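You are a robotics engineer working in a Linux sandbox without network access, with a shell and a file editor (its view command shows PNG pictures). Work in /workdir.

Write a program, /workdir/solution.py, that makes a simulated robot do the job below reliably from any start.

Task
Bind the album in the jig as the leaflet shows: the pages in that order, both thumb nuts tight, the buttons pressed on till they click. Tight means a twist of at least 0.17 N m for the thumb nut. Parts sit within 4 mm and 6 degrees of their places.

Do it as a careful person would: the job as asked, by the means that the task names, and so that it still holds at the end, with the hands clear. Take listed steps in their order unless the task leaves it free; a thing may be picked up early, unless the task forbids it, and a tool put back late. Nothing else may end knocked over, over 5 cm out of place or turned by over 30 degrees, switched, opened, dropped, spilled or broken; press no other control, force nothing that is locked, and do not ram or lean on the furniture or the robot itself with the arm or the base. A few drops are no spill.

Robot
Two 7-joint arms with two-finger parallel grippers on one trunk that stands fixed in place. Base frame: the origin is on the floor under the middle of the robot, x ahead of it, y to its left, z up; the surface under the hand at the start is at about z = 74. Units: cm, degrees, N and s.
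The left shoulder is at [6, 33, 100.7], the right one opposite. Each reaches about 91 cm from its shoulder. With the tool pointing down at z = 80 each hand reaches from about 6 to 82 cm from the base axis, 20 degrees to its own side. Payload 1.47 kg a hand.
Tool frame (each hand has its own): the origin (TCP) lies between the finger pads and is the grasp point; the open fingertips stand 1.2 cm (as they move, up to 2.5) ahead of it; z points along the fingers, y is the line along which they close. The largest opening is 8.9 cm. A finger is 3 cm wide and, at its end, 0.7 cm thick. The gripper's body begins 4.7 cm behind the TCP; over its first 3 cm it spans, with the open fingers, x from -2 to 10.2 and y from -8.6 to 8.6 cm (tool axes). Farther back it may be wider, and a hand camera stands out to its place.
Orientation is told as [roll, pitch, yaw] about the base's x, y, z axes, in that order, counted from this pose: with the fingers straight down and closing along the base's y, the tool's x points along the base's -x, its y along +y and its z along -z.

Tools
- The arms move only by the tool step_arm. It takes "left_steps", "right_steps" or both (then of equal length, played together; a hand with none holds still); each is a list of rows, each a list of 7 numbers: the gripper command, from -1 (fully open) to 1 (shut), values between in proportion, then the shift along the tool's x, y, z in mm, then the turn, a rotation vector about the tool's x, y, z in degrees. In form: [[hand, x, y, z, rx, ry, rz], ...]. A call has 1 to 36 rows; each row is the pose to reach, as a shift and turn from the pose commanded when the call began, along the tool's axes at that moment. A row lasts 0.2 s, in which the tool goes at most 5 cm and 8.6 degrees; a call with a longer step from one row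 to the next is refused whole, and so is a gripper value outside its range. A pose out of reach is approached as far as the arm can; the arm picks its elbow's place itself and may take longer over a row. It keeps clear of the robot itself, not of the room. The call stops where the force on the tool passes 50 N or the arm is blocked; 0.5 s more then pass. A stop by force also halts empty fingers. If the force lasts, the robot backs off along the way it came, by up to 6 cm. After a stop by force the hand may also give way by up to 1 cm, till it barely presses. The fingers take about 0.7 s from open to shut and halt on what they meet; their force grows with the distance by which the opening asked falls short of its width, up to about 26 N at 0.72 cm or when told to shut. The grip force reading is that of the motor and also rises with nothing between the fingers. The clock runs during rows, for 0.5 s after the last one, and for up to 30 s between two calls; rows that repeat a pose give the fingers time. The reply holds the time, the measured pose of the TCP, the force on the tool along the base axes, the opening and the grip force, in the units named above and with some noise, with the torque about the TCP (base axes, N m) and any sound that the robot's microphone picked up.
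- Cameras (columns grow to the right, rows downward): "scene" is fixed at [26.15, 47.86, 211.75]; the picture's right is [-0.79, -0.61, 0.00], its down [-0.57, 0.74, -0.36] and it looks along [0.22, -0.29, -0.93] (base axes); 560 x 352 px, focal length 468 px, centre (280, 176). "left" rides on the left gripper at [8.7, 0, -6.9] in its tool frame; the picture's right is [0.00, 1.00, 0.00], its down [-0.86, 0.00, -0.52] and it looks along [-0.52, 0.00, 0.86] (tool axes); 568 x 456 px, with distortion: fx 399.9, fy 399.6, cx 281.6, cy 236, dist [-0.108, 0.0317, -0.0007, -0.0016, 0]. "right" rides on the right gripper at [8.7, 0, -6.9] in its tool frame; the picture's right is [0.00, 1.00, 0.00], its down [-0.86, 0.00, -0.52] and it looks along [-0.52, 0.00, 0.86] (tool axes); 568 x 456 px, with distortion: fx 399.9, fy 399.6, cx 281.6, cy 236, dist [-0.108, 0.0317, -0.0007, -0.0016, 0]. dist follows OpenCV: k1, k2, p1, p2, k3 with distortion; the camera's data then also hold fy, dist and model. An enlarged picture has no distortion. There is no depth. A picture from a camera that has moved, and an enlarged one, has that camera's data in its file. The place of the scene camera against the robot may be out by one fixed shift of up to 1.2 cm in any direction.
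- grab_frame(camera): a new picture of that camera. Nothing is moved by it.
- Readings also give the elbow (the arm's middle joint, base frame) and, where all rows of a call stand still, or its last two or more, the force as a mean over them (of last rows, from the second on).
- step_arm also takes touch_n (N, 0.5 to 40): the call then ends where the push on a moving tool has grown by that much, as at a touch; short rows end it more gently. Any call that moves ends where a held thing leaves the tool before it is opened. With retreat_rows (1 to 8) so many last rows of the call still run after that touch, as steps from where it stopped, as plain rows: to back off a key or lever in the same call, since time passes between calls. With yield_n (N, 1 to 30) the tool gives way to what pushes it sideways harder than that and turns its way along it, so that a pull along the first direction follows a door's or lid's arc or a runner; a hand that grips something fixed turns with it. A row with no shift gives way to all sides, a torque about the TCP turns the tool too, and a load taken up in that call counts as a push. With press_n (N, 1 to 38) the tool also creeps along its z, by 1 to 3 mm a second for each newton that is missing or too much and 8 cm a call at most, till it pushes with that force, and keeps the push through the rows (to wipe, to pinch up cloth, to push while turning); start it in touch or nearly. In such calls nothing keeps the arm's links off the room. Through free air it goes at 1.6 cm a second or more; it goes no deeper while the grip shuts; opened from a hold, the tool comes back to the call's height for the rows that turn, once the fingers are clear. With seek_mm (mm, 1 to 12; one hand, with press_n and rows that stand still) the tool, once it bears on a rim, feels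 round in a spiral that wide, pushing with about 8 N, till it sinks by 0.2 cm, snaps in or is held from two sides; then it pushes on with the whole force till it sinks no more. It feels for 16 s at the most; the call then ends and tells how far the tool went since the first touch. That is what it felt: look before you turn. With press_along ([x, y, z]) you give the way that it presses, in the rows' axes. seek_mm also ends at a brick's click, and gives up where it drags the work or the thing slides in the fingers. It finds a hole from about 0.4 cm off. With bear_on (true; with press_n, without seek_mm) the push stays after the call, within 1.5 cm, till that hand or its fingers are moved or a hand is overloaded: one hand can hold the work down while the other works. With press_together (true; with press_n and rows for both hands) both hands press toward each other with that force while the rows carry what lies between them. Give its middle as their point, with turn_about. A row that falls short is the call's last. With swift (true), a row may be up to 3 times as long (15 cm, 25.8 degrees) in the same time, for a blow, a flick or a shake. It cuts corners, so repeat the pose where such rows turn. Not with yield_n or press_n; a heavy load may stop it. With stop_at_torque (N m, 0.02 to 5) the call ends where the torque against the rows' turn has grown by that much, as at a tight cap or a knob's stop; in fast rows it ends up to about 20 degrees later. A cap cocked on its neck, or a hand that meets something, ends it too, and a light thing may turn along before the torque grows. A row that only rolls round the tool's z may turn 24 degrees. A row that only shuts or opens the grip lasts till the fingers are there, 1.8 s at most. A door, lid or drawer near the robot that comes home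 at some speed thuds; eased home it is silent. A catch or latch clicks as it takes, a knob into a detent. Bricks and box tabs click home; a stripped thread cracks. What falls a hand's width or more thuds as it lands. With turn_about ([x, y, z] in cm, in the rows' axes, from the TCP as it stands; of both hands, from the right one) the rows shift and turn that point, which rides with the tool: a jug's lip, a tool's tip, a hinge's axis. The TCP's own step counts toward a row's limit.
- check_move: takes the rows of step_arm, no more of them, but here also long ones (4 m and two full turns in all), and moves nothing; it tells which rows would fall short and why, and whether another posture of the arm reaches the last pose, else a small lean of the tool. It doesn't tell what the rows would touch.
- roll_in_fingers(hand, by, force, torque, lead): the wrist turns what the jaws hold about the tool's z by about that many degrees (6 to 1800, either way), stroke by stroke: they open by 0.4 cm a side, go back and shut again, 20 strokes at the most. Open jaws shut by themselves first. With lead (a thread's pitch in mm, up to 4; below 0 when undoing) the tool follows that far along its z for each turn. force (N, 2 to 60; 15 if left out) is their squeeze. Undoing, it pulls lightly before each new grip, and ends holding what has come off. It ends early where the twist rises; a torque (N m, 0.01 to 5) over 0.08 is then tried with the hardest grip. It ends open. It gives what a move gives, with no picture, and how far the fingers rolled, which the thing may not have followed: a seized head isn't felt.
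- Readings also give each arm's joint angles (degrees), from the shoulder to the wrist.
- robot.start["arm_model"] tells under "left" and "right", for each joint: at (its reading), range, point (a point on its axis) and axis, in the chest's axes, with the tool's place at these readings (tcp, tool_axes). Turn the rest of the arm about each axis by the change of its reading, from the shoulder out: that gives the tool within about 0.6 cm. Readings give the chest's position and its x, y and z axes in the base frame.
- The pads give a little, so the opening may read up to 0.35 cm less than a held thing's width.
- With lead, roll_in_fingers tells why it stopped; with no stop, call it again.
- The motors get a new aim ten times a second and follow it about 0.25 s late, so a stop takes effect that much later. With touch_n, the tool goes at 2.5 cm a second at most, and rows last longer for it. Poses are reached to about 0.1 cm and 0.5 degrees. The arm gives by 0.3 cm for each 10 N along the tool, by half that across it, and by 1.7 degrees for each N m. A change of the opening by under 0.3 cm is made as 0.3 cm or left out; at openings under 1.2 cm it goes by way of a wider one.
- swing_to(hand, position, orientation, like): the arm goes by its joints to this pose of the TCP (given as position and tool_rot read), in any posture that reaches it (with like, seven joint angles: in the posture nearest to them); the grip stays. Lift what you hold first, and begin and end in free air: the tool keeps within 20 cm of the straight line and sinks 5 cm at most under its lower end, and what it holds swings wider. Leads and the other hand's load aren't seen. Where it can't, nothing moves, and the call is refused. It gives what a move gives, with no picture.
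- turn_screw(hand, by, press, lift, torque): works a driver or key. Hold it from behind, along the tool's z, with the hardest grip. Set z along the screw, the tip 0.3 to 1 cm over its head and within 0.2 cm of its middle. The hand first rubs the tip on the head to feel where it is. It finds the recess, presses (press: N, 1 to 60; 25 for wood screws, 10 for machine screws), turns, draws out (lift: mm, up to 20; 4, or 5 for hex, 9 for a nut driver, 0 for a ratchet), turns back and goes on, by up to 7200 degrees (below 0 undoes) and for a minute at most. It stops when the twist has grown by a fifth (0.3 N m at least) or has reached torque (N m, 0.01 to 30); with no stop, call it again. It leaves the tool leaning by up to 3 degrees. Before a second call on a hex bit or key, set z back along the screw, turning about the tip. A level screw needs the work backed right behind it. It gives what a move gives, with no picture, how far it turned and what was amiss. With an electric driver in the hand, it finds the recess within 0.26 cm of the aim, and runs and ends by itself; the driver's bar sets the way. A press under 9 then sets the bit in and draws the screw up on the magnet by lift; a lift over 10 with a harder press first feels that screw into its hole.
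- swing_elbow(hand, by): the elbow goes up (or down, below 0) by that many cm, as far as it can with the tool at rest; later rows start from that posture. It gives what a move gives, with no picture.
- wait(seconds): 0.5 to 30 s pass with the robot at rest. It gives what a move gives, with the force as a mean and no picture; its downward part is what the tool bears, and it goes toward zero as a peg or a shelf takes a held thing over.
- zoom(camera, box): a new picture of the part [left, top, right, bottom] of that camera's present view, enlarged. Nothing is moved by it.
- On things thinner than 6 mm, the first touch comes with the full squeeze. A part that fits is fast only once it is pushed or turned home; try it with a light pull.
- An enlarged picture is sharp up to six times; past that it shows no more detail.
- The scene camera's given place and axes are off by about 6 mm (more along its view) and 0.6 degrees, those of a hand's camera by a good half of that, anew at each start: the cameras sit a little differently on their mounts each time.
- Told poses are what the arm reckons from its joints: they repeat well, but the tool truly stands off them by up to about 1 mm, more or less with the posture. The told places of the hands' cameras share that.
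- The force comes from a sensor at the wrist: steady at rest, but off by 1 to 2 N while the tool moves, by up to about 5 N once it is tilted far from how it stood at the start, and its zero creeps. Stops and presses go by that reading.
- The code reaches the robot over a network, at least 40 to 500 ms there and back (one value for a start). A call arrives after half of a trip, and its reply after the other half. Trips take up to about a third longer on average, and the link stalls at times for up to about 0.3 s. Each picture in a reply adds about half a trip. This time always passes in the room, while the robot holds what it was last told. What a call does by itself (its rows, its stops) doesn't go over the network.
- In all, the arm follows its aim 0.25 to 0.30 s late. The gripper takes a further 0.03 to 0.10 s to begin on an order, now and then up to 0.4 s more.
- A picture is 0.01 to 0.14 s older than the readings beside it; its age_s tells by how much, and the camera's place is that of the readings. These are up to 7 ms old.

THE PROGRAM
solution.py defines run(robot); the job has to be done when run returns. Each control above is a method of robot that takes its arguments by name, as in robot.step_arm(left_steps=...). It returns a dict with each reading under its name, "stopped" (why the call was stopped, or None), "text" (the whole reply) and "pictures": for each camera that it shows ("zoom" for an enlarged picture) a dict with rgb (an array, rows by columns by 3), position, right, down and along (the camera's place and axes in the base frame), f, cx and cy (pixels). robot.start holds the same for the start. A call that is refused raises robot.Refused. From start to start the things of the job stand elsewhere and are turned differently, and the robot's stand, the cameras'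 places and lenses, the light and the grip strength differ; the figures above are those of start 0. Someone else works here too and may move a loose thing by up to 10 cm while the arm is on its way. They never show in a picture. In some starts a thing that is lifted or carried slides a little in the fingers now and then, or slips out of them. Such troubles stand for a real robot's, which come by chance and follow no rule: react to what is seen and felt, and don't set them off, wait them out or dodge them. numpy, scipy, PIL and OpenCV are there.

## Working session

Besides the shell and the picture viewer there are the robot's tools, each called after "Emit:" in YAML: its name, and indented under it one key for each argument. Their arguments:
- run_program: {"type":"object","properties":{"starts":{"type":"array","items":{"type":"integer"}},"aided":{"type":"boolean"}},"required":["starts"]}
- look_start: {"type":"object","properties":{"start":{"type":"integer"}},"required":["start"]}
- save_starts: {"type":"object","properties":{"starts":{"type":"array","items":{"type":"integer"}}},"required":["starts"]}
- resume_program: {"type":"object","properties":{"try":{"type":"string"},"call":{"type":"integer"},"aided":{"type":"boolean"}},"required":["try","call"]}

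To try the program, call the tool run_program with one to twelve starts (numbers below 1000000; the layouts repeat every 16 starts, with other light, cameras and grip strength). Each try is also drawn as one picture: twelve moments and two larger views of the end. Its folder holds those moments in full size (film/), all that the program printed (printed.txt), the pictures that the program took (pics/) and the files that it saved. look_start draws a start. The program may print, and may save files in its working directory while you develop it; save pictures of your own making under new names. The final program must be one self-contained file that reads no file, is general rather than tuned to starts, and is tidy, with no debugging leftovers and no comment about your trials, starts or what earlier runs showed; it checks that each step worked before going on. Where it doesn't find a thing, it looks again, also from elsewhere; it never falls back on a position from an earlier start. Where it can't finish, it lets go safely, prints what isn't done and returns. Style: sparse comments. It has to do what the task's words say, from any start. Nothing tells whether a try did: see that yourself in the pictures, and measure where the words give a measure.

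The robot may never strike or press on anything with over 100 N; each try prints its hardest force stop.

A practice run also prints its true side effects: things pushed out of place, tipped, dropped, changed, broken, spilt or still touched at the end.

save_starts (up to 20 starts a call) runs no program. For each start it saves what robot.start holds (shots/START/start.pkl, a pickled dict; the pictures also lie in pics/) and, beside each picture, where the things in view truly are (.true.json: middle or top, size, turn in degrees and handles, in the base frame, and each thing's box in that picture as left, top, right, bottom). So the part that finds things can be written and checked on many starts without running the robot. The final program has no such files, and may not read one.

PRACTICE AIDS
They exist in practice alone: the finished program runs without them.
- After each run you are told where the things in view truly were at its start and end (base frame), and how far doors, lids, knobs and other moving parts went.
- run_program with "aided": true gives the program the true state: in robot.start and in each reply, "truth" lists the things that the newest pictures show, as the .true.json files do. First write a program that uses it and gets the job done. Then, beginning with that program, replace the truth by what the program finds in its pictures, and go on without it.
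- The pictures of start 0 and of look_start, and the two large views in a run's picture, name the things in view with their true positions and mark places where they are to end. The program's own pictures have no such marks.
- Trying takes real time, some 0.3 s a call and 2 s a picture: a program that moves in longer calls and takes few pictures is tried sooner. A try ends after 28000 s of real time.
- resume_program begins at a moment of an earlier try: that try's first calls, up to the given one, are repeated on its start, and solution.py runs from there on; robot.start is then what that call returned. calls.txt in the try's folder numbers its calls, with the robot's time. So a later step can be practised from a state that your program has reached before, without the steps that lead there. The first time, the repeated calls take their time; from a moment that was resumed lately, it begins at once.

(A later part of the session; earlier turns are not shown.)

```bash
cd /workdir && cat build.sh && wc -l src/*.py && cat src/a_head.py src/b_vision.py
```

```text
#!/bin/sh
cd /workdir
if [ "$1" = final ]; then cat src/a_head.py src/b_vision.py src/c_arm.py src/d_task.py > solution.py
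else cat src/a_head.py src/b_vision.py src/c_arm.py src/d_task.py $1 src/z_dev.py > solution.py; fi
python3 -c "import ast;ast.parse(open('/workdir/solution.py').read())" && wc -l solution.py
   89 src/a_head.py
  414 src/b_vision.py
  175 src/c_arm.py
  469 src/d_task.py
   69 src/z_dev.py
 1216 total
"""Binds the post-bound album in its jig. Lengths are in cm, angles in degrees, poses are 4 x 4."""
import re
from contextlib import suppress
from itertools import islice, product

import cv2
import numpy as np
from scipy import fft, ndimage
from scipy.optimize import least_squares
from scipy.spatial.transform import Rotation

DOWN = np.diag([-1.0, 1.0, -1.0, 1.0])


# Poses

def shift(x=0.0, y=0.0, z=0.0):
    T = np.eye(4)
    T[:3, 3] = x, y, z
    return T


def turn(x=0.0, y=0.0, z=0.0):
    T = np.eye(4)
    T[:3, :3] = cv2.Rodrigues(np.radians(np.array([x, y, z], float)))[0]
    return T


def flat(x, y, z, yaw=0.0):
    return shift(x, y, z) @ turn(z=yaw)


def pose(d):
    return shift(*d[:3]) @ turn(*d[3:])


def nudged(T, d):
    """T shifted by d[:3] and turned about its own origin by d[3:], both along the base axes."""
    return shift(*(T[:3, 3] + d[:3])) @ turn(*d[3:]) @ shift(*-T[:3, 3]) @ T


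def offset(A, B):
    """The d for which nudged(A, d) is B."""
    spin = Rotation.from_matrix(B[:3, :3] @ A[:3, :3].T).as_rotvec(degrees=True)
    return np.r_[B[:3, 3] - A[:3, 3], spin]


def apply(T, points):
    return np.asarray(points, float) @ T[:3, :3].T + T[:3, 3]


def inv(T):
    return np.linalg.inv(T)


def wrap(angle, period=360.0):
    return (angle + period / 2) % period - period / 2


def yaw_of(T):
    return np.degrees(np.arctan2(T[1, 0] - T[0, 1], T[0, 0] + T[1, 1]))


def tilt_of(T):
    return np.degrees(np.arccos(np.clip(T[2, 2], -1, 1)))


def lean_of(T):
    return offset(flat(0, 0, 0, yaw_of(T)), T)[3:]


def gap(A, B):
    return np.hypot(*(A[:2, 3] - B[:2, 3]))


def aimed_at(camera, z):
    return camera[:2, 3] + camera[:2, 2] * (z - camera[2, 3]) / camera[2, 2]


def crossing(eyes, points):
    """Where the rays from the eyes through the points pass closest."""
    rays = [(point - eye) / np.linalg.norm(point - eye) for eye, point in zip(eyes, points)]
    across = [np.eye(3) - np.outer(ray, ray) for ray in rays]
    return np.linalg.solve(sum(across), sum(A @ eye for A, eye in zip(across, eyes)))


def fingertip(opening):
    """How far the fingertips stand ahead of the TCP."""
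    return np.sqrt(5.25 ** 2 - (opening / 2 - 1) ** 2) - 2.72


# The kit. Each part's origin is the middle of its underside; a sheet's spine lies towards its -x.

TRAY, STAND, JIG_PLATE = 0.6, 1.2, 0.8
BLOCK = 0.7
POST_X, POST_Y, POST_TOP, POST_RADIUS, THREAD = -5.9, 3.0, 6.4, 0.25, 1.3
STUD_X = 4.5
PITCH, TWIST = 1.0, 0.25


def segment(a, b, pitch=0.25):
    a, b = np.array(a, float), np.array(b, float)
    length = np.linalg.norm(b - a)
    n = max(1, int(length / pitch))
    points = a + np.outer((np.arange(n) + 0.5) / n, b - a)
    return np.hstack([points, np.tile((b - a) / length, (n, 1))])


def arc(x, y, z, radius, middle=0.0, sweep=360.0, pitch=0.15):
    n = max(3, int(np.radians(sweep) * radius / pitch))
    a = np.radians(middle + sweep * ((np.arange(n) + 0.5) / n - 0.5))
    c, s = np.cos(a), np.sin(a)
    return np.column_stack([x + radius * c, y + radius * s, np.full(n, z), -s, c, np.zeros(n)])


def box(x0, x1, y0, y1, z0, z1, eye):
    """Edges of the top, and the foot of each side that the eye sees clearly."""
    corners = np.array([[x0, y0], [x1, y0], [x1, y1], [x0, y1]])
    edges = []
    for a, b in zip(corners, np.roll(corners, -1, 0)):
        edges.append(segment([*a, z1], [*b, z1]))
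        outward = np.array([b[1] - a[1], a[0] - b[0]]) / np.linalg.norm(b - a)
        if eye is not None and (eye[:2] - a) @ outward > 0.08 * (eye[2] - z1):
            edges.append(segment([*a, z0], [*b, z0]))
    return edges


def drum(x, y, radius, z0, z1, eye, pitch=0.15):
    """The outline that an upright cylinder adds to its top: two flanks and the near foot."""
    if eye is None or np.hypot(eye[0] - x, eye[1] - y) < radius + 0.05 * eye[2]:
        return []
    facing = np.degrees(np.arctan2(eye[1] - y, eye[0] - x))
    half = np.degrees(np.arccos(radius / np.hypot(eye[0] - x, eye[1] - y)))
    flanks = [(x + radius * np.cos(a), y + radius * np.sin(a)) for a in np.radians([facing - half, facing + half])]
    return [arc(x, y, z0, radius, facing, 2 * half, pitch)] + [segment([*p, z0], [*p, z1], pitch) for p in flanks]


class Part:
    """A kind of part: its edges as seen from an eye (rows of point and direction), its colour and its grip."""
    period, cell = 360.0, 0.2
    levels, most_lean = (STAND, TRAY, 0.0), 18
    width, grip_x, play, sure = 0.0, 0.0, 1.0, 0.8

    def __init__(self, name, hue=None):
        self.name, self.hue = name, hue

    def twins(self, T):
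        """The poses in which the part looks the same as in T."""
        return [T @ turn(z=yaw) for yaw in np.arange(0, 360, self.period or 15)]

    def centred(self, view, T):
        return T

    def lowest(self, T):
        return apply(T, self.edges()[:, :3] * [1, 1, 0])[:, 2].min()

    def grasp(self, lean=np.eye(4)):
        """The tool's pose in the part's frame."""
        return shift(self.grip_x, 0, self.grip_z) @ lean @ shift(z=fingertip(self.width - 0.2)) @ DOWN


class Sheet(Part):
    radius, levels, play, most_lean = 8.5, (TRAY, 0.0), 1.8, 3
    patch = np.array([[x, y, 0.3] for x in np.arange(-4.2, 6.6, 0.5) for y in (-4.2, -3.9, 3.9, 4.2)])
    spine = np.array([[x, y, 0.3] for x in (-6.6, -6.0, -5.2) for y in np.arange(-2.0, 2.1, 0.5)])

    def __init__(self, name, hue, thickness, block=(1.8, 2.1, 3.3), holes=True):
        super().__init__(name, hue)
        self.thickness, self.block, self.holes = thickness, block, holes
        self.height = thickness + BLOCK
        self.width, self.grip_x, self.grip_z = 2 * block[2], min(0.4, block[0]), thickness + 0.12

    def edges(self, eye=None):
        t, (x, dx, dy) = self.thickness, self.block
        edges = box(-7, 7, -4.7, 4.7, 0, t, eye) + box(x - dx, x + dx, -dy, dy, t, t + BLOCK, eye)
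        edges.append(segment([-4.7, -4.7, t], [-4.7, 4.7, t], 0.15))
        if self.holes and eye is not None:
            edges += [arc(POST_X, y, t, 0.325) for y in (-POST_Y, POST_Y)]
        return np.vstack(edges)

    def looks_right(self, view, T):
        hue, saturation, value = view.colour(apply(T, self.patch))
        spine = view.colour(apply(T, self.spine))
        nearest = min(SHEETS, key=lambda sheet: abs(wrap(sheet.hue - hue)))
        return nearest is self and saturation > 0.3 and not spine[1] * spine[2] > 0.65 * saturation * value


class Spacer(Part):
    radius, height, thickness, period = 4.8, 0.7, 0.7, 180.0
    width, grip_z, most_lean = 1.8, 0.12, 9
    patch = np.array([[x, y, 0.7] for x in np.arange(-2.2, 2.3, 0.4) for y in (-0.5, 0, 0.5)])

    def edges(self, eye=None):
        holes = [arc(x, 0, 0.7, 0.33, pitch=0.1) for x in (-POST_Y, POST_Y)]
        return np.vstack(box(-4.7, 4.7, -0.9, 0.9, 0, 0.7, eye) + holes)

    def looks_right(self, view, T):
        _, saturation, value = view.colour(apply(T, self.patch))
        holes = [view.colour(apply(T, arc(x, 0, 0.7, 0.12)[:, :3]))[2] for x in (-POST_Y, POST_Y)]
        return saturation < 0.45 and np.fmin(*holes) < 0.8 * value


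class Nut(Part):
    radius, height, period, cell = 1.212, 1.3, 0.0, 0.1
    width, grip_z, levels, sure = 2.45, 0.45, (TRAY, 0.0), 0.65

    def edges(self, eye=None):
        top = [arc(0, 0, 1.3, self.radius), arc(0, 0, 1.3, 0.275, pitch=0.08)]
        return np.vstack(top + drum(0, 0, self.radius, 0.4, 1.3, eye))

    def centred(self, view, T):
        """T moved onto the dark hole nearby."""
        grid = np.stack([*np.meshgrid(*[np.arange(-0.6, 0.61, 0.04)] * 2), np.full((31, 31), self.height)], -1)
        shade = cv2.GaussianBlur(view.sample(view.rgb, view.project(apply(T, grid))).sum(2), (0, 0), 3)
        return T @ shift(*grid.reshape(-1, 3)[shade.argmin(), :2])

    def looks_right(self, view, T):
        hue, saturation, value = view.colour(apply(T, arc(0, 0, 1.3, 0.75)[:, :3]))
        hole = view.colour(apply(T, arc(0, 0, 1.3, 0.08)[:, :3]))[2]
        return abs(wrap(hue - self.hue)) < 22 and (saturation > 0.55 or value > 0.93) and hole < 0.8 * value


class Button(Part):
    radius, height, period, cell = 0.965, 0.9, 0.0, 0.1
    width, grip_z, sure = 1.95, 0.25, 0.65

    def edges(self, eye=None):
        if eye is None:
            return arc(0, 0, 0.6, self.radius, pitch=0.1)
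        facing = np.degrees(np.arctan2(eye[1], eye[0]))
        top = [arc(0, 0, 0.8, 0.955, facing + 180, 180, 0.1), arc(0, 0, 0.88, 0.64, pitch=0.12)]
        return np.vstack(top + (drum(0, 0, self.radius, 0, 0.8, eye, 0.1) or [arc(0, 0, 0.8, 0.955, facing, 180, 0.1)]))

    def looks_right(self, view, T):
        hue, saturation, value = view.colour(apply(T, arc(0, 0, 0.85, 0.5)[:, :3]))
        middle = view.colour(apply(T, arc(0, 0, 0.9, 0.1)[:, :3]))[2]
        spread, least = (11, 0.6) if self.hue == 22 else (28, 0.15)
        return abs(wrap(hue - self.hue)) < spread and saturation > least and middle > 0.8 * value


class Jig(Part):
    radius, height, period, levels, sure = 11.5, 1.5, 180.0, (0.0,), 0.55

    def edges(self, eye=None):
        edges = box(-9.2, 9.2, -6.9, 6.9, 0, 0.7, eye)
        for sx in (-1, 1):
            for sy in (-1, 1):
                for xs, ys in (((7.29, 7.9), (2.9, 5.62)), ((5.1, 7.1), (5.0, 5.62))):
                    edges += box(*sorted(sx * x for x in xs), *sorted(sy * y for y in ys), 0.8, 1.47, None)
        return np.vstack(edges)

    def looks_right(self, view, T):
        corners = [[x * sx, y * sy, 1.45] for x, y in ((5.8, 5.35), (6.6, 5.35), (7.65, 4.6), (7.65, 3.6))
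                   for sx in (-1, 1) for sy in (-1, 1)]
        hue, saturation, _ = view.colour(apply(T, corners))
        return abs(wrap(hue - self.hue)) < 25 and saturation > 0.35


class Posts(Part):
    """The stretch of the posts that stands out of the stack, in the back cover's frame."""

    def __init__(self, foot, sides=(-1, 1)):
        super().__init__('posts', 42)
        self.foot, self.sides = min(foot, POST_TOP - 0.2), sides

    def edges(self, eye):
        edges = []
        for y in np.array(self.sides) * POST_Y:
            facing = np.degrees(np.arctan2(eye[1] - y, eye[0] - POST_X))
            edges += drum(POST_X, y, POST_RADIUS, max(self.foot, POST_TOP - 3.5), POST_TOP - 0.1, eye, 0.1)[1:]
            edges.append(arc(POST_X, y, POST_TOP - 0.1, POST_RADIUS, facing + 180, 180, 0.04))
            edges.append(arc(POST_X, y, POST_TOP, 0.155, pitch=0.04))
        return np.vstack(edges)


BACK = Sheet('brown back cover', 22, 0.4, holes=False)
FRONT = Sheet('purple front cover', 285, 0.4, block=(-0.8, 1.9, 3.0))
PAGES = [Sheet(colour + ' page', hue, 0.25) for colour, hue in (('yellow', 48), ('teal', 178), ('red', 357), ('blue', 212))]
SHEETS = [BACK] + PAGES + [FRONT]
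SPACER, NUT, JIG = Spacer('spacer strip'), Nut('thumb nut', 42), Jig('jig', 42)
BUTTONS = [Button(colour + ' button', hue) for colour, hue in (('orange', 22), ('green', 112), ('pink', 342))]


# Seeing

def vivid(change):
    """A colour change with its hue part doubled, so that shadows count for less."""
    return 2 * change - change.mean(-1, keepdims=True)


def edge_field(rgb):
    """Edge directions as doubled angles; the length is near 1 on a clean edge and 0 on a plain face."""
    image = np.log(cv2.GaussianBlur(rgb, (0, 0), 0.8) + 30)
    gx, gy = (vivid(cv2.Sobel(image, cv2.CV_32F, dx, 1 - dx, scale=1 / 8)) for dx in (1, 0))
    xx, yy, xy = ((a * b).sum(2) for a, b in ((gx, gx), (gy, gy), (gx, gy)))
    return (xx - yy + 2j * xy) / (xx + yy + 0.04 ** 2)


class View:
    """A hand camera's picture with the camera's pose and a mask of what the fingers leave free."""

    def __init__(self, picture, tool, mount, opening):
        self.rgb = picture['rgb'].astype(np.float32)
        self.tool, self.camera = tool, tool @ mount
        self.focal = np.array([picture['f'], picture.get('fy', picture['f'])])
        self.middle = np.array([picture['cx'], picture['cy']])
        self.dist = picture.get('dist', np.zeros(5))
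        self.matches, self.blurred = {}, {0: self.rgb}
        self.free = np.ones(self.rgb.shape[:2], np.uint8)
        self.free[[0, 1, -2, -1]] = self.free[:, [0, 1, -2, -1]] = 0
        tip, y = fingertip(opening), opening / 2
        finger = [[x, y + dy, tip + dz] for x in (-1.8, 1.8) for dy, dz in ((-0.15, 0.1), (1.0, 0.1), (-0.15, -4), (2.2, -4))]
        for side in (-1, 1):
            self.hide(apply(tool, np.array(finger) * [1, side, 1]))

    def hide(self, points, margin=0):
        outline = cv2.convexHull(self.project(points).astype(np.int32))
        cv2.fillConvexPoly(self.free, outline, 0)
        if margin:
            cv2.polylines(self.free, [outline], True, 0, 2 * margin)

    def project(self, points):
        q = (points - self.camera[:3, 3]) @ self.camera[:3, :3]
        x, y = (np.clip(q[..., k] / np.maximum(q[..., 2], 0.1), -1.5, 1.5) for k in (0, 1))
        k1, k2, p1, p2, k3 = self.dist
        r = x * x + y * y
        a = 1 + r * (k1 + r * (k2 + r * k3))
        u, v = x * a + 2 * p1 * x * y + p2 * (r + 2 * x * x), y * a + p1 * (r + 2 * y * y) + 2 * p2 * x * y
        return np.stack([u, v], -1) * self.focal + self.middle

    def sample(self, image, pixels):
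        maps = pixels.reshape(len(pixels), -1, 2).astype(np.float32)
        return cv2.remap(image, maps, None, cv2.INTER_LINEAR).reshape(pixels.shape[:-1] + image.shape[2:])

    def colour(self, points):
        """Hue, saturation and value of the median colour at these points; nan where none is in sight."""
        pixels = self.project(points)
        seen = self.sample(self.free, pixels) > 0
        if not seen.any():
            return np.full(3, np.nan)
        median = np.median(self.sample(self.rgb, pixels)[seen], 0) / 255
        return cv2.cvtColor(np.float32([[median]]), cv2.COLOR_RGB2HSV)[0, 0]

    def square_on(self, plane, steps):
        """The picture on a square grid in this plane (rows along y), and where it is valid."""
        pixels = self.project(apply(plane, np.stack([*np.meshgrid(steps, steps), np.zeros((len(steps),) * 2)], -1)))
        scale = (steps[1] - steps[0]) * self.focal[0] / (self.camera[2, 3] - plane[2, 3])
        blur = round(0.3 * scale, 1) if scale > 1.5 else 0
        if blur not in self.blurred:
            self.blurred[blur] = cv2.GaussianBlur(self.rgb, (0, 0), blur)
        return self.sample(self.blurred[blur], pixels), cv2.erode(self.sample(self.free, pixels), np.ones((5, 5), np.uint8))

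    def project_edges(self, edges, T):
        points = apply(T, edges[:, :3])
        pixels = self.project(points)
        along = self.project(points + 0.01 * edges[:, 3:] @ T[:3, :3].T) - pixels
        along /= np.linalg.norm(along, axis=1, keepdims=True) + 1e-9
        return pixels, along, along[:, ::-1] * [1, -1]

    def slopes(self, pixels, across, along, steps):
        """Relative colour change across each edge, at these distances from it."""
        grid = (pixels[:, None, None] + across[:, None, None] * steps[:, None, None]
                + along[:, None, None] * np.array([-1.2, 0, 1.2])[:, None])
        a, b = (self.sample(self.rgb, grid + s * across[:, None, None]).mean(2) for s in (-0.8, 0.8))
        free = self.sample(self.free, grid).min(2)
        return free * np.linalg.norm(vivid((a - b) / ((a + b).mean(1, keepdims=True) / 2 + 30)), axis=2)

    def eye(self, T):
        return apply(inv(T), self.camera[:3, 3])

    def support(self, part, T, in_sight=0.55):
        """The share of the part's visible edges that the picture bears out; 0 if too few are in sight."""
        pixels, along, across = self.project_edges(part.edges(self.eye(T)), T)
        seen = self.sample(self.free, pixels) > 0
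        if seen.mean() < in_sight:
            return 0.0
        steps = np.array([-0.5, 0.5])
        a, b = (self.slopes(pixels[seen], p[seen], q[seen], steps).max(1) ** 2 for p, q in ((across, along), (along, across)))
        return float(np.mean((a - b) / (a + b + 0.06 ** 2)))


def candidates(view, part, planes, radius, cell, count):
    """The poses in these planes, round their origins, at which the part's top edges match the picture best."""
    n = fft.next_fast_len(int(2 * (radius + part.radius) / cell) + 2)
    steps = (np.arange(n) - n // 2) * cell
    edges, yaws = part.edges(), np.arange(0, max(part.period, 1), 3.0)
    levels = np.unique(edges[:, 2])
    templates = np.zeros((len(yaws), len(levels), n, n), np.complex64)
    for template, spin in zip(templates, np.exp(1j * np.radians(yaws))):
        p, t = (edges[:, 0] + 1j * edges[:, 1]) * spin / cell, (edges[:, 3] + 1j * edges[:, 4]) * spin
        np.add.at(template, (np.searchsorted(levels, edges[:, 2]), np.rint(p.imag).astype(int), np.rint(p.real).astype(int)), -t * t)
    templates = fft.fft2(templates, overwrite_x=True).conj()
    found = []
    for plane in planes:
        total = 0
        for k, level in enumerate(levels):
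            image, valid = view.square_on(plane @ shift(z=level), steps)
            total = total + templates[:, k] * fft.fft2((edge_field(image) * valid).astype(np.complex64))
        scores = fft.ifft2(total, overwrite_x=True).real
        best = scores.max(0) / len(edges) * (np.hypot(*np.meshgrid(steps, steps)) <= radius)
        peaks = np.argwhere((best == ndimage.maximum_filter(best, int(1.2 / cell) | 1)) & (best > 0.12))
        for i, j in sorted(map(tuple, peaks), key=lambda at: -best[at])[:count]:
            found.append((best[i, j], plane @ flat(steps[j], steps[i], 0, yaws[scores[:, i, j].argmax()])))
    return [T for _, T in sorted(found, key=lambda pair: -pair[0])]


def fit(view, part, T, freedom, reach=0.3):
    """Pulls the part's edges onto the picture's. freedom is the spread allowed about T, in the part's axes."""
    prior, freedom = T, np.maximum(freedom, 1e-4)
    tiny = np.diag([0.01, 0.01, 0.01, 0.1, 0.1, 0.1])
    scale = view.focal[0] / np.linalg.norm(view.eye(T))
    steps = np.arange(-12, 12.1, 0.5)
    for widths in (np.linspace(np.clip(0.6 * reach * scale, 1.5, 5), 1.5, 8), [1.5, 1.3, 1.1, 1.0, 1.0], [0.9] * 6):
        edges = part.edges(view.eye(T))
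        pixels, along, across = view.project_edges(edges, T)
        J = np.column_stack([((view.project(apply(T @ pose(d), edges[:, :3])) - pixels) * across).sum(1) / d.sum() for d in tiny])
        slope = view.slopes(pixels, across, along, steps) * (view.sample(view.free, pixels) > 0)[:, None]
        before, here, after = slope[:, :-2], slope[:, 1:-1], slope[:, 2:]
        peak = (here > before) & (here >= after) & (before * after > 0)
        places = steps[1:-1] + 0.25 * peak * (after - before) / (2 * here - before - after + 1e-9 + ~peak)
        strength = peak * here ** 2 / (here + 0.15)
        d, so_far = np.zeros(6), offset(np.eye(4), inv(prior) @ T)
        for width in widths:
            pull = strength * np.exp(-0.5 * ((places - (J @ d)[:, None]) / width) ** 2)
            share = pull / (pull.sum(1, keepdims=True) + 0.03)
            d = np.linalg.solve((J.T * share.sum(1)) @ J + np.diag(freedom ** -2.0),
                                J.T @ (share * places).sum(1) - so_far / freedom ** 2)
        T = T @ pose(d)
    return T


def best_fit(view, part, T, freedom, starts, in_sight=0.3):
    """The support and pose of the best fit from several starts about T."""
    fits = [fit(view, part, fit(view, part, T @ start, freedom, 0.2), freedom, 0.1) for start in starts]
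    return max(((view.support(part, P, in_sight), P) for P in fits), key=lambda pair: pair[0])


def settle(view, part, T):
    """The support and pose of a fit that leaves height and lean free."""
    for reach in (0.6, 0.4, 0.2):
        T = fit(view, part, T, [0.5, 0.5, 0.6, 6, 6, 3] if part.period else [0.3, 0.3, 0.4, 1, 1, 0], reach)
    return view.support(part, T, 0.4), T


def sight(view, part, T, table):
    """Refines a rough pose of a part that lies about. Gives how well the picture bears it out, and the pose."""
    def at_height(P, z):
        ray = apply(P, [0, 0, part.height]) - view.camera[:3, 3]
        return shift(*(ray * (z - P[2, 3]) / ray[2])) @ P

    if T[2, 3] - table > 1.8 or (part.period and tilt_of(T) > 10):
        return settle(view, part, part.centred(view, T))
    spin = 3.0 if part.period else 0.0
    top = shift(z=part.height)
    T = rough = part.centred(view, flat(*apply(T, [0, 0, part.height]), yaw_of(T)) @ inv(top))
    for reach in (0.5, 0.3):
        T = fit(view, part, T, [0.5, 0.5, 0.6, 0, 0, spin], reach)
    level = table + min(part.levels, key=lambda z: abs(table + z - T[2, 3]))
    lying = fit(view, part, at_height(T, level), [0.3, 0.3, 0, 0, 0, spin])
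    best = view.support(part, lying) + 0.03, lying
    if part.radius > 2:
        starts = [T] if 0.4 < best[0] < 0.87 else []
    elif part is NUT or best[0] < 0.8:
        leans = [turn(22 * np.cos(a), 22 * np.sin(a)) for a in np.radians(range(0, 360, 60))]
        starts = [at_height(rough @ top @ lean @ inv(top), table + 0.45) for lean in leans]
    else:
        starts = []
    for start in starts:
        leaning = fit(view, part, start, [0.3, 0.3, 0.2, 8, 8, spin], 0.15)
        if -0.2 < leaning[2, 3] - table < 1.8 and tilt_of(leaning) < 40 and view.support(part, leaning) > best[0]:
            best = view.support(part, leaning), leaning
    return best


def detect(view, part, radius, table):
    """The poses round the picture's middle at which it shows such a part, each with its support."""
    key = type(part), part.height, part.width, radius
    if key not in view.matches:
        plane = shift(*aimed_at(view.camera, table), table + np.mean(part.levels))
        rough = candidates(view, part, [plane], radius, part.cell, 9)
        view.matches[key] = [sight(view, part, T, table) for T in rough]
    return [(support, T) for support, T in view.matches[key] if support > part.sure and part.looks_right(view, T)]


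def hunt(view, part, middle, table):
    """Like detect, for a fallen part: it may lie at any height and lean."""
    planes = [shift(*middle, table + z) for z in np.arange(0, 6.6, 0.6)]
    if part.period:
        leans = [turn(tilt * np.cos(a), tilt * np.sin(a)) for tilt in (12, 24, 36) for a in np.radians(range(0, 360, 720 // tilt))]
        planes += [shift(*middle, table + z) @ lean for lean in leans for z in np.arange(-1, 7.1, 1.0)]
    rough = candidates(view, part, planes, 8, 1.5 * part.cell, 4)
    likely = (T for T in rough if -0.8 < part.lowest(T) - table < 6 and part.looks_right(view, T))
    found = [settle(view, part, T) for T in islice(likely, 25)]
    return [(support, T) for support, T in found if support > part.sure - 0.1 and part.looks_right(view, T)]


def distinct(found):
    """The poses, best first, without repeats."""
    poses = []
    for _, T in sorted(found, key=lambda pair: -pair[0]):
        if all(gap(T, P) > 1.7 for P in poses):
            poses.append(T)
    return poses
```

```bash
cd /workdir && cat src/c_arm.py src/z_dev.py
```

```text
# Arms

class Slipped(Exception):
    """The held part has left the fingers."""


class Blocked(Exception):
    """The hand did not get where it was sent."""


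class Arm:
    def __init__(self, robot, side):
        self.robot, self.side = robot, side
        self.read(robot.start)
        self.aim = self.pose
        self.span = self.width
        self.opening = self.span
        self.held, self.hold = 0.0, None
        picture = robot.start['pictures'][side]
        camera = shift(*picture['position'])
        axes = np.array([picture['right'], picture['down'], picture['along']]).T
        camera[:3, :3] = Rotation.from_matrix(axes).as_matrix()
        self.mount = inv(self.pose) @ camera
        model = robot.start['arm_model'][side]
        points, tcp = np.array(model['point']), np.array(model['tcp'])
        axis = np.array(model['tool_axes'])[2]
        self.shoulder = np.array(robot.start['chest position']) + points[0] @ np.array(robot.start['chest axes'])
        self.length = np.linalg.norm(points[3] - points[0]) + np.linalg.norm(points[4] - points[3])
        self.wrist = abs((tcp - points[4]) @ axis), np.linalg.norm(np.cross(tcp - points[4], axis))
        self.sense = np.sign(np.dot(model['axis'][6], -axis))

    def read(self, reply):
        rotation = np.eye(4)
        rotation[:3, :3] = Rotation.from_euler('xyz', reply[self.side + '_tool_rot'], degrees=True).as_matrix()
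        self.pose = shift(*reply[self.side + '_position']) @ rotation @ DOWN
        self.width = reply[self.side + '_width']
        self.force = np.array(reply[self.side + '_ft_force'])
        self.joints = reply[self.side + '_joint angles']
        self.reply = reply
        return reply

    def slack(self, T):
        """How much of the arm's length is left over at this pose."""
        v = T[:3, 3] - self.wrist[0] * T[:3, 2] - self.shoulder
        along = v @ T[:3, 2]
        return self.length - np.hypot(along, np.linalg.norm(v - along * T[:3, 2]) - self.wrist[1])

    def bearing(self, T):
        return np.degrees(np.arctan2(T[1, 3] - self.shoulder[1], T[0, 3] - self.shoulder[0]))

    def winding(self, T):
        """About the angle of the last joint at this pose."""
        return wrap(yaw_of(T @ DOWN) - self.bearing(T) - 180)

    def within_reach(self, T, slack=0.6):
        towards = turn(z=self.bearing(T))[:3, 0]
        for _ in range(200):
            if self.slack(T) >= slack:
                break
            T = shift(*(-0.2 * towards)) @ T
        return T

    def line(self, A, B, step, spin=None):
        a, b = A @ DOWN, B @ DOWN
        spin = wrap(yaw_of(b) - yaw_of(a)) if spin is None else spin
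        d = B[:3, 3] - A[:3, 3]
        lean = lean_of(b) - lean_of(a)
        n = int(np.ceil(max(np.linalg.norm(d) / step, (abs(spin) + np.linalg.norm(lean)) / 8.0, 1) - 1e-6))
        return [shift(*(A[:3, 3] + d * k)) @ turn(*(lean_of(a) + lean * k)) @ turn(z=yaw_of(a) + spin * k) @ DOWN
                for k in np.arange(1, n + 1) / n]

    def spin_to(self, A, B):
        """The turn from A to B that keeps the last joint off its ends."""
        joint = self.sense * self.joints[6]
        now = joint + wrap(self.winding(A) - joint)
        short = wrap(self.winding(B) - now)
        if abs(now + short) < 190 and abs(short) < 45:
            return wrap(yaw_of(B @ DOWN) - yaw_of(A @ DOWN))
        return self.winding(B) - now + self.bearing(B) - self.bearing(A)

    def can(self, T, rise=4.0):
        return self.slack(T) > 0.6 and self.slack(shift(z=rise) @ T) > 0.3 and abs(self.winding(T)) < 173

    def play(self, poses, **options):
        """Goes through the poses. True if nothing stopped the hand."""
        grip = float(np.clip(1 - 2 * self.opening / self.span, -1, 1))
        while poses:
            rows, poses = [], self.line(self.aim, poses[0], 4.4) + poses[1:]
            for T in poses[:36]:
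                row = offset(np.eye(4), inv(self.aim) @ T)
                if rows and np.linalg.norm(row[3:]) > 165:
                    break
                rows.append([grip, *(10 * row[:3]), *row[3:]])
            reply = self.read(self.robot.step_arm(**{self.side + '_steps': np.array(rows).tolist()}, **options))
            self.track([self.aim] + poses[:len(rows)], 'press_n' in options)
            poses = poses[len(rows):]
            if self.width < self.held - 0.4:
                self.held = 0.0
                raise Slipped
            if reply['stopped']:
                return False
        return True

    def track(self, way, pressed):
        """Follows the commanded pose. The arm misses it mostly along its last step, so that part counts least."""
        points = np.array([T[:3, 3] for T in way])
        row = len(way) - 1
        if self.reply['stopped']:
            row = max(1, np.linalg.norm(points - self.pose[:3, 3], axis=1).argmin())
        step = points[row] - points[row - 1]
        along = step / (np.linalg.norm(step) + 1e-9)
        miss = offset(way[row], self.pose)
        lengthwise = np.r_[along * (miss[:3] @ along), 0, 0, 0]
        if pressed or np.abs((miss - lengthwise)[:3]).max() > 0.3 or np.abs(miss[3:]).max() > 1.5:
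            self.aim = self.pose
        elif self.reply['stopped'] or np.linalg.norm(lengthwise) > 0.3:
            self.aim = nudged(way[row], lengthwise)
        else:
            self.aim = nudged(way[row], (0.5 * miss - 0.3 * lengthwise) * (np.linalg.norm(step) > 0.1))

    def arrive(self, poses):
        self.play(poses)
        if np.any(np.abs(offset(poses[-1], self.pose)) > [0.6, 0.6, 0.6, 3, 3, 3]):
            raise Blocked('the %s arm was held up' % self.side)

    def sink(self, T, end, wary, touch=3.0):
        """Goes down over T to the height end above it or to a touch, slowly at the wary heights.
        Gives the height reached."""
        height, poses = self.aim[2, 3] - T[2, 3], []
        while height > end or not poses:
            height = max(end, height - (0.15 if any(-0.3 < height - z < 0.6 for z in wary) else 0.45))
            poses.append(shift(z=height) @ T)
        self.play(self.line(self.aim, poses[0], 0.5) + poses[1:], touch_n=touch)
        return self.pose[2, 3] - T[2, 3]

    def hover(self, T, height):
        """Comes to this height over T from straight above."""
        top = shift(z=height + 0.8) @ T
        self.arrive(self.line(self.aim, top, 1.2) + self.line(top, shift(z=height) @ T, 0.27))

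    def rise(self, height):
        self.play(self.line(self.aim, self.within_reach(shift(z=height) @ self.aim, 0.2), 1.0 if self.held else 2.2))

    def set_opening(self, opening):
        self.opening, self.held = min(opening, self.span), 0.0
        self.play([self.aim])

    def travel(self, T, floor):
        """Up, across and down to T. floor(pose) is the least height of the TCP on the way."""
        way = [self.aim] + self.line(self.aim, T, 3.5, self.spin_to(self.aim, T))
        floors = ndimage.grey_dilation([floor(P) for P in way], structure=-2.5 * np.abs(np.arange(-3, 4)))
        way = [self.within_reach(shift(z=max(0, z - P[2, 3])) @ P, 0.3) for P, z in zip(way, floors)]
        self.arrive([P for A, B in zip([self.aim] + way, way + [T]) for P in self.line(A, B, 4.4)])

    def swing(self, T):
        """Goes by the joints, if it can, into the posture with the elbow upright: left alone it drifts outwards."""
        like = [-np.sign(self.shoulder[1]) * self.bearing(T), 0, 0, 110, 0, 70, self.sense * self.winding(T)]
        angles = Rotation.from_matrix((T @ DOWN)[:3, :3]).as_euler('xyz', degrees=True)
        with suppress(self.robot.Refused):
            self.read(self.robot.swing_to(hand=self.side, position=T[:3, 3].tolist(), orientation=angles.tolist(),
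                                          like=[float(angle) for angle in like]))
            self.aim = self.pose

    def roll(self, by):
        """Screws down what is between the fingers. Gives why it stopped, if it did."""
        self.held = 0.0
        reply = self.read(self.robot.roll_in_fingers(hand=self.side, by=by, torque=TWIST, lead=PITCH))
        self.aim, self.opening = self.pose, self.width
        return reply['stopped']

    def look(self):
        picture = self.robot.grab_frame(camera=self.side)['pictures'][self.side]
        return View(picture, self.pose, self.mount, self.width)


import pickle, time, traceback, sys
_run = run
_views, _fits, _log = [], [], []


class _Robot:
    def __init__(s, robot):
        s._r = robot; s.start = robot.start; s.Refused = robot.Refused; s.n = 0; s.truth = robot.start.get('truth')
    def __getattr__(s, name):
        f = getattr(s._r, name)
        def call(**kw):
            r = f(**kw); s.n += 1
            s.truth = r.get('truth', s.truth)
            side = 'left' if 'left_steps' in kw or kw.get('hand') == 'left' else 'right'
            if 'left_position' in r:
                opts = {k: v for k, v in kw.items() if 'steps' not in k}
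                _log.append('%d t=%.0f %s %s %s n=%d %s %s w=%.2f F=%s M=%s J=%s stop=%s' % (s.n, r['time_s'], name, side[0], opts, len(kw.get(side + '_steps', [])), r[side + '_position'], r[side + '_tool_rot'], r[side + '_width'], r[side + '_ft_force'], r[side + '_torque'], [round(j) for j in r[side + '_joint angles']], r['stopped']))
                extra = {k: v for k, v in r.items() if not k.startswith(('left', 'right', 'chest')) and k not in ('text', 'time_s', 'stopped', 'pictures', 'truth')}
                if extra: _log.append('     ' + str(extra))
                if name != 'step_arm' or 'press_n' in kw or 'short' in r['text']: _log.append('     TEXT ' + ' | '.join(l for l in r['text'].split('\n') if not l.startswith(('left', 'right', 'chest'))))
            else:
                _log.append('%d %s %s view=%d' % (s.n, name, kw, len(_views)))
            return r
        return call


_look = Arm.look
def _look2(self):
    got = {}
    grab = self.robot.grab_frame
    class R:
        def grab_frame(s, **kw):
            r = grab(**kw); got['pic'] = r['pictures'][self.side]; return r
    robot, self.robot = self.robot, R()
    try: v = _look(self)
    finally: self.robot = robot
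    v.index = len(_views)
    pic = dict(got['pic']); pic['rgb'] = np.array(pic['rgb'], np.uint8)
    f = sys._getframe(1)
    _views.append(dict(pic=pic, tool=v.tool, mount=self.mount, width=self.width, side=self.side, tag=f.f_code.co_name + '<' + f.f_back.f_code.co_name, truth=robot.truth, call=robot.n, fits={}))
    return v
Arm.look = _look2

_support = View.support
def _support2(self, part, T, *a):
    r = _support(self, part, T, *a)
    if hasattr(self, 'index'):
        _views[self.index]['fits'][part.name] = dict(T=T, q=r, foot=getattr(part, 'foot', None), sides=getattr(part, 'sides', None))
    return r
View.support = _support2

_print = print
def print(*a):
    _log.append('## ' + ' '.join(map(str, a)))


def run(robot):
    t0 = time.time()
    r = _Robot(robot)
    try:
        _run(r)
    except Exception:
        _log.append('## ' + traceback.format_exc()); _print(traceback.format_exc()[-400:])
    finally:
        pickle.dump(dict(views=_views, truth=robot.start.get('truth')), open('data.pkl', 'wb'))
        open('log.txt', 'w').write('\n'.join(_log) + '\n')
        _print('calls', r.n, 'real %.0f s' % (time.time() - t0), '|', [l for l in _log if l.startswith('##')][-1][:150])
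```

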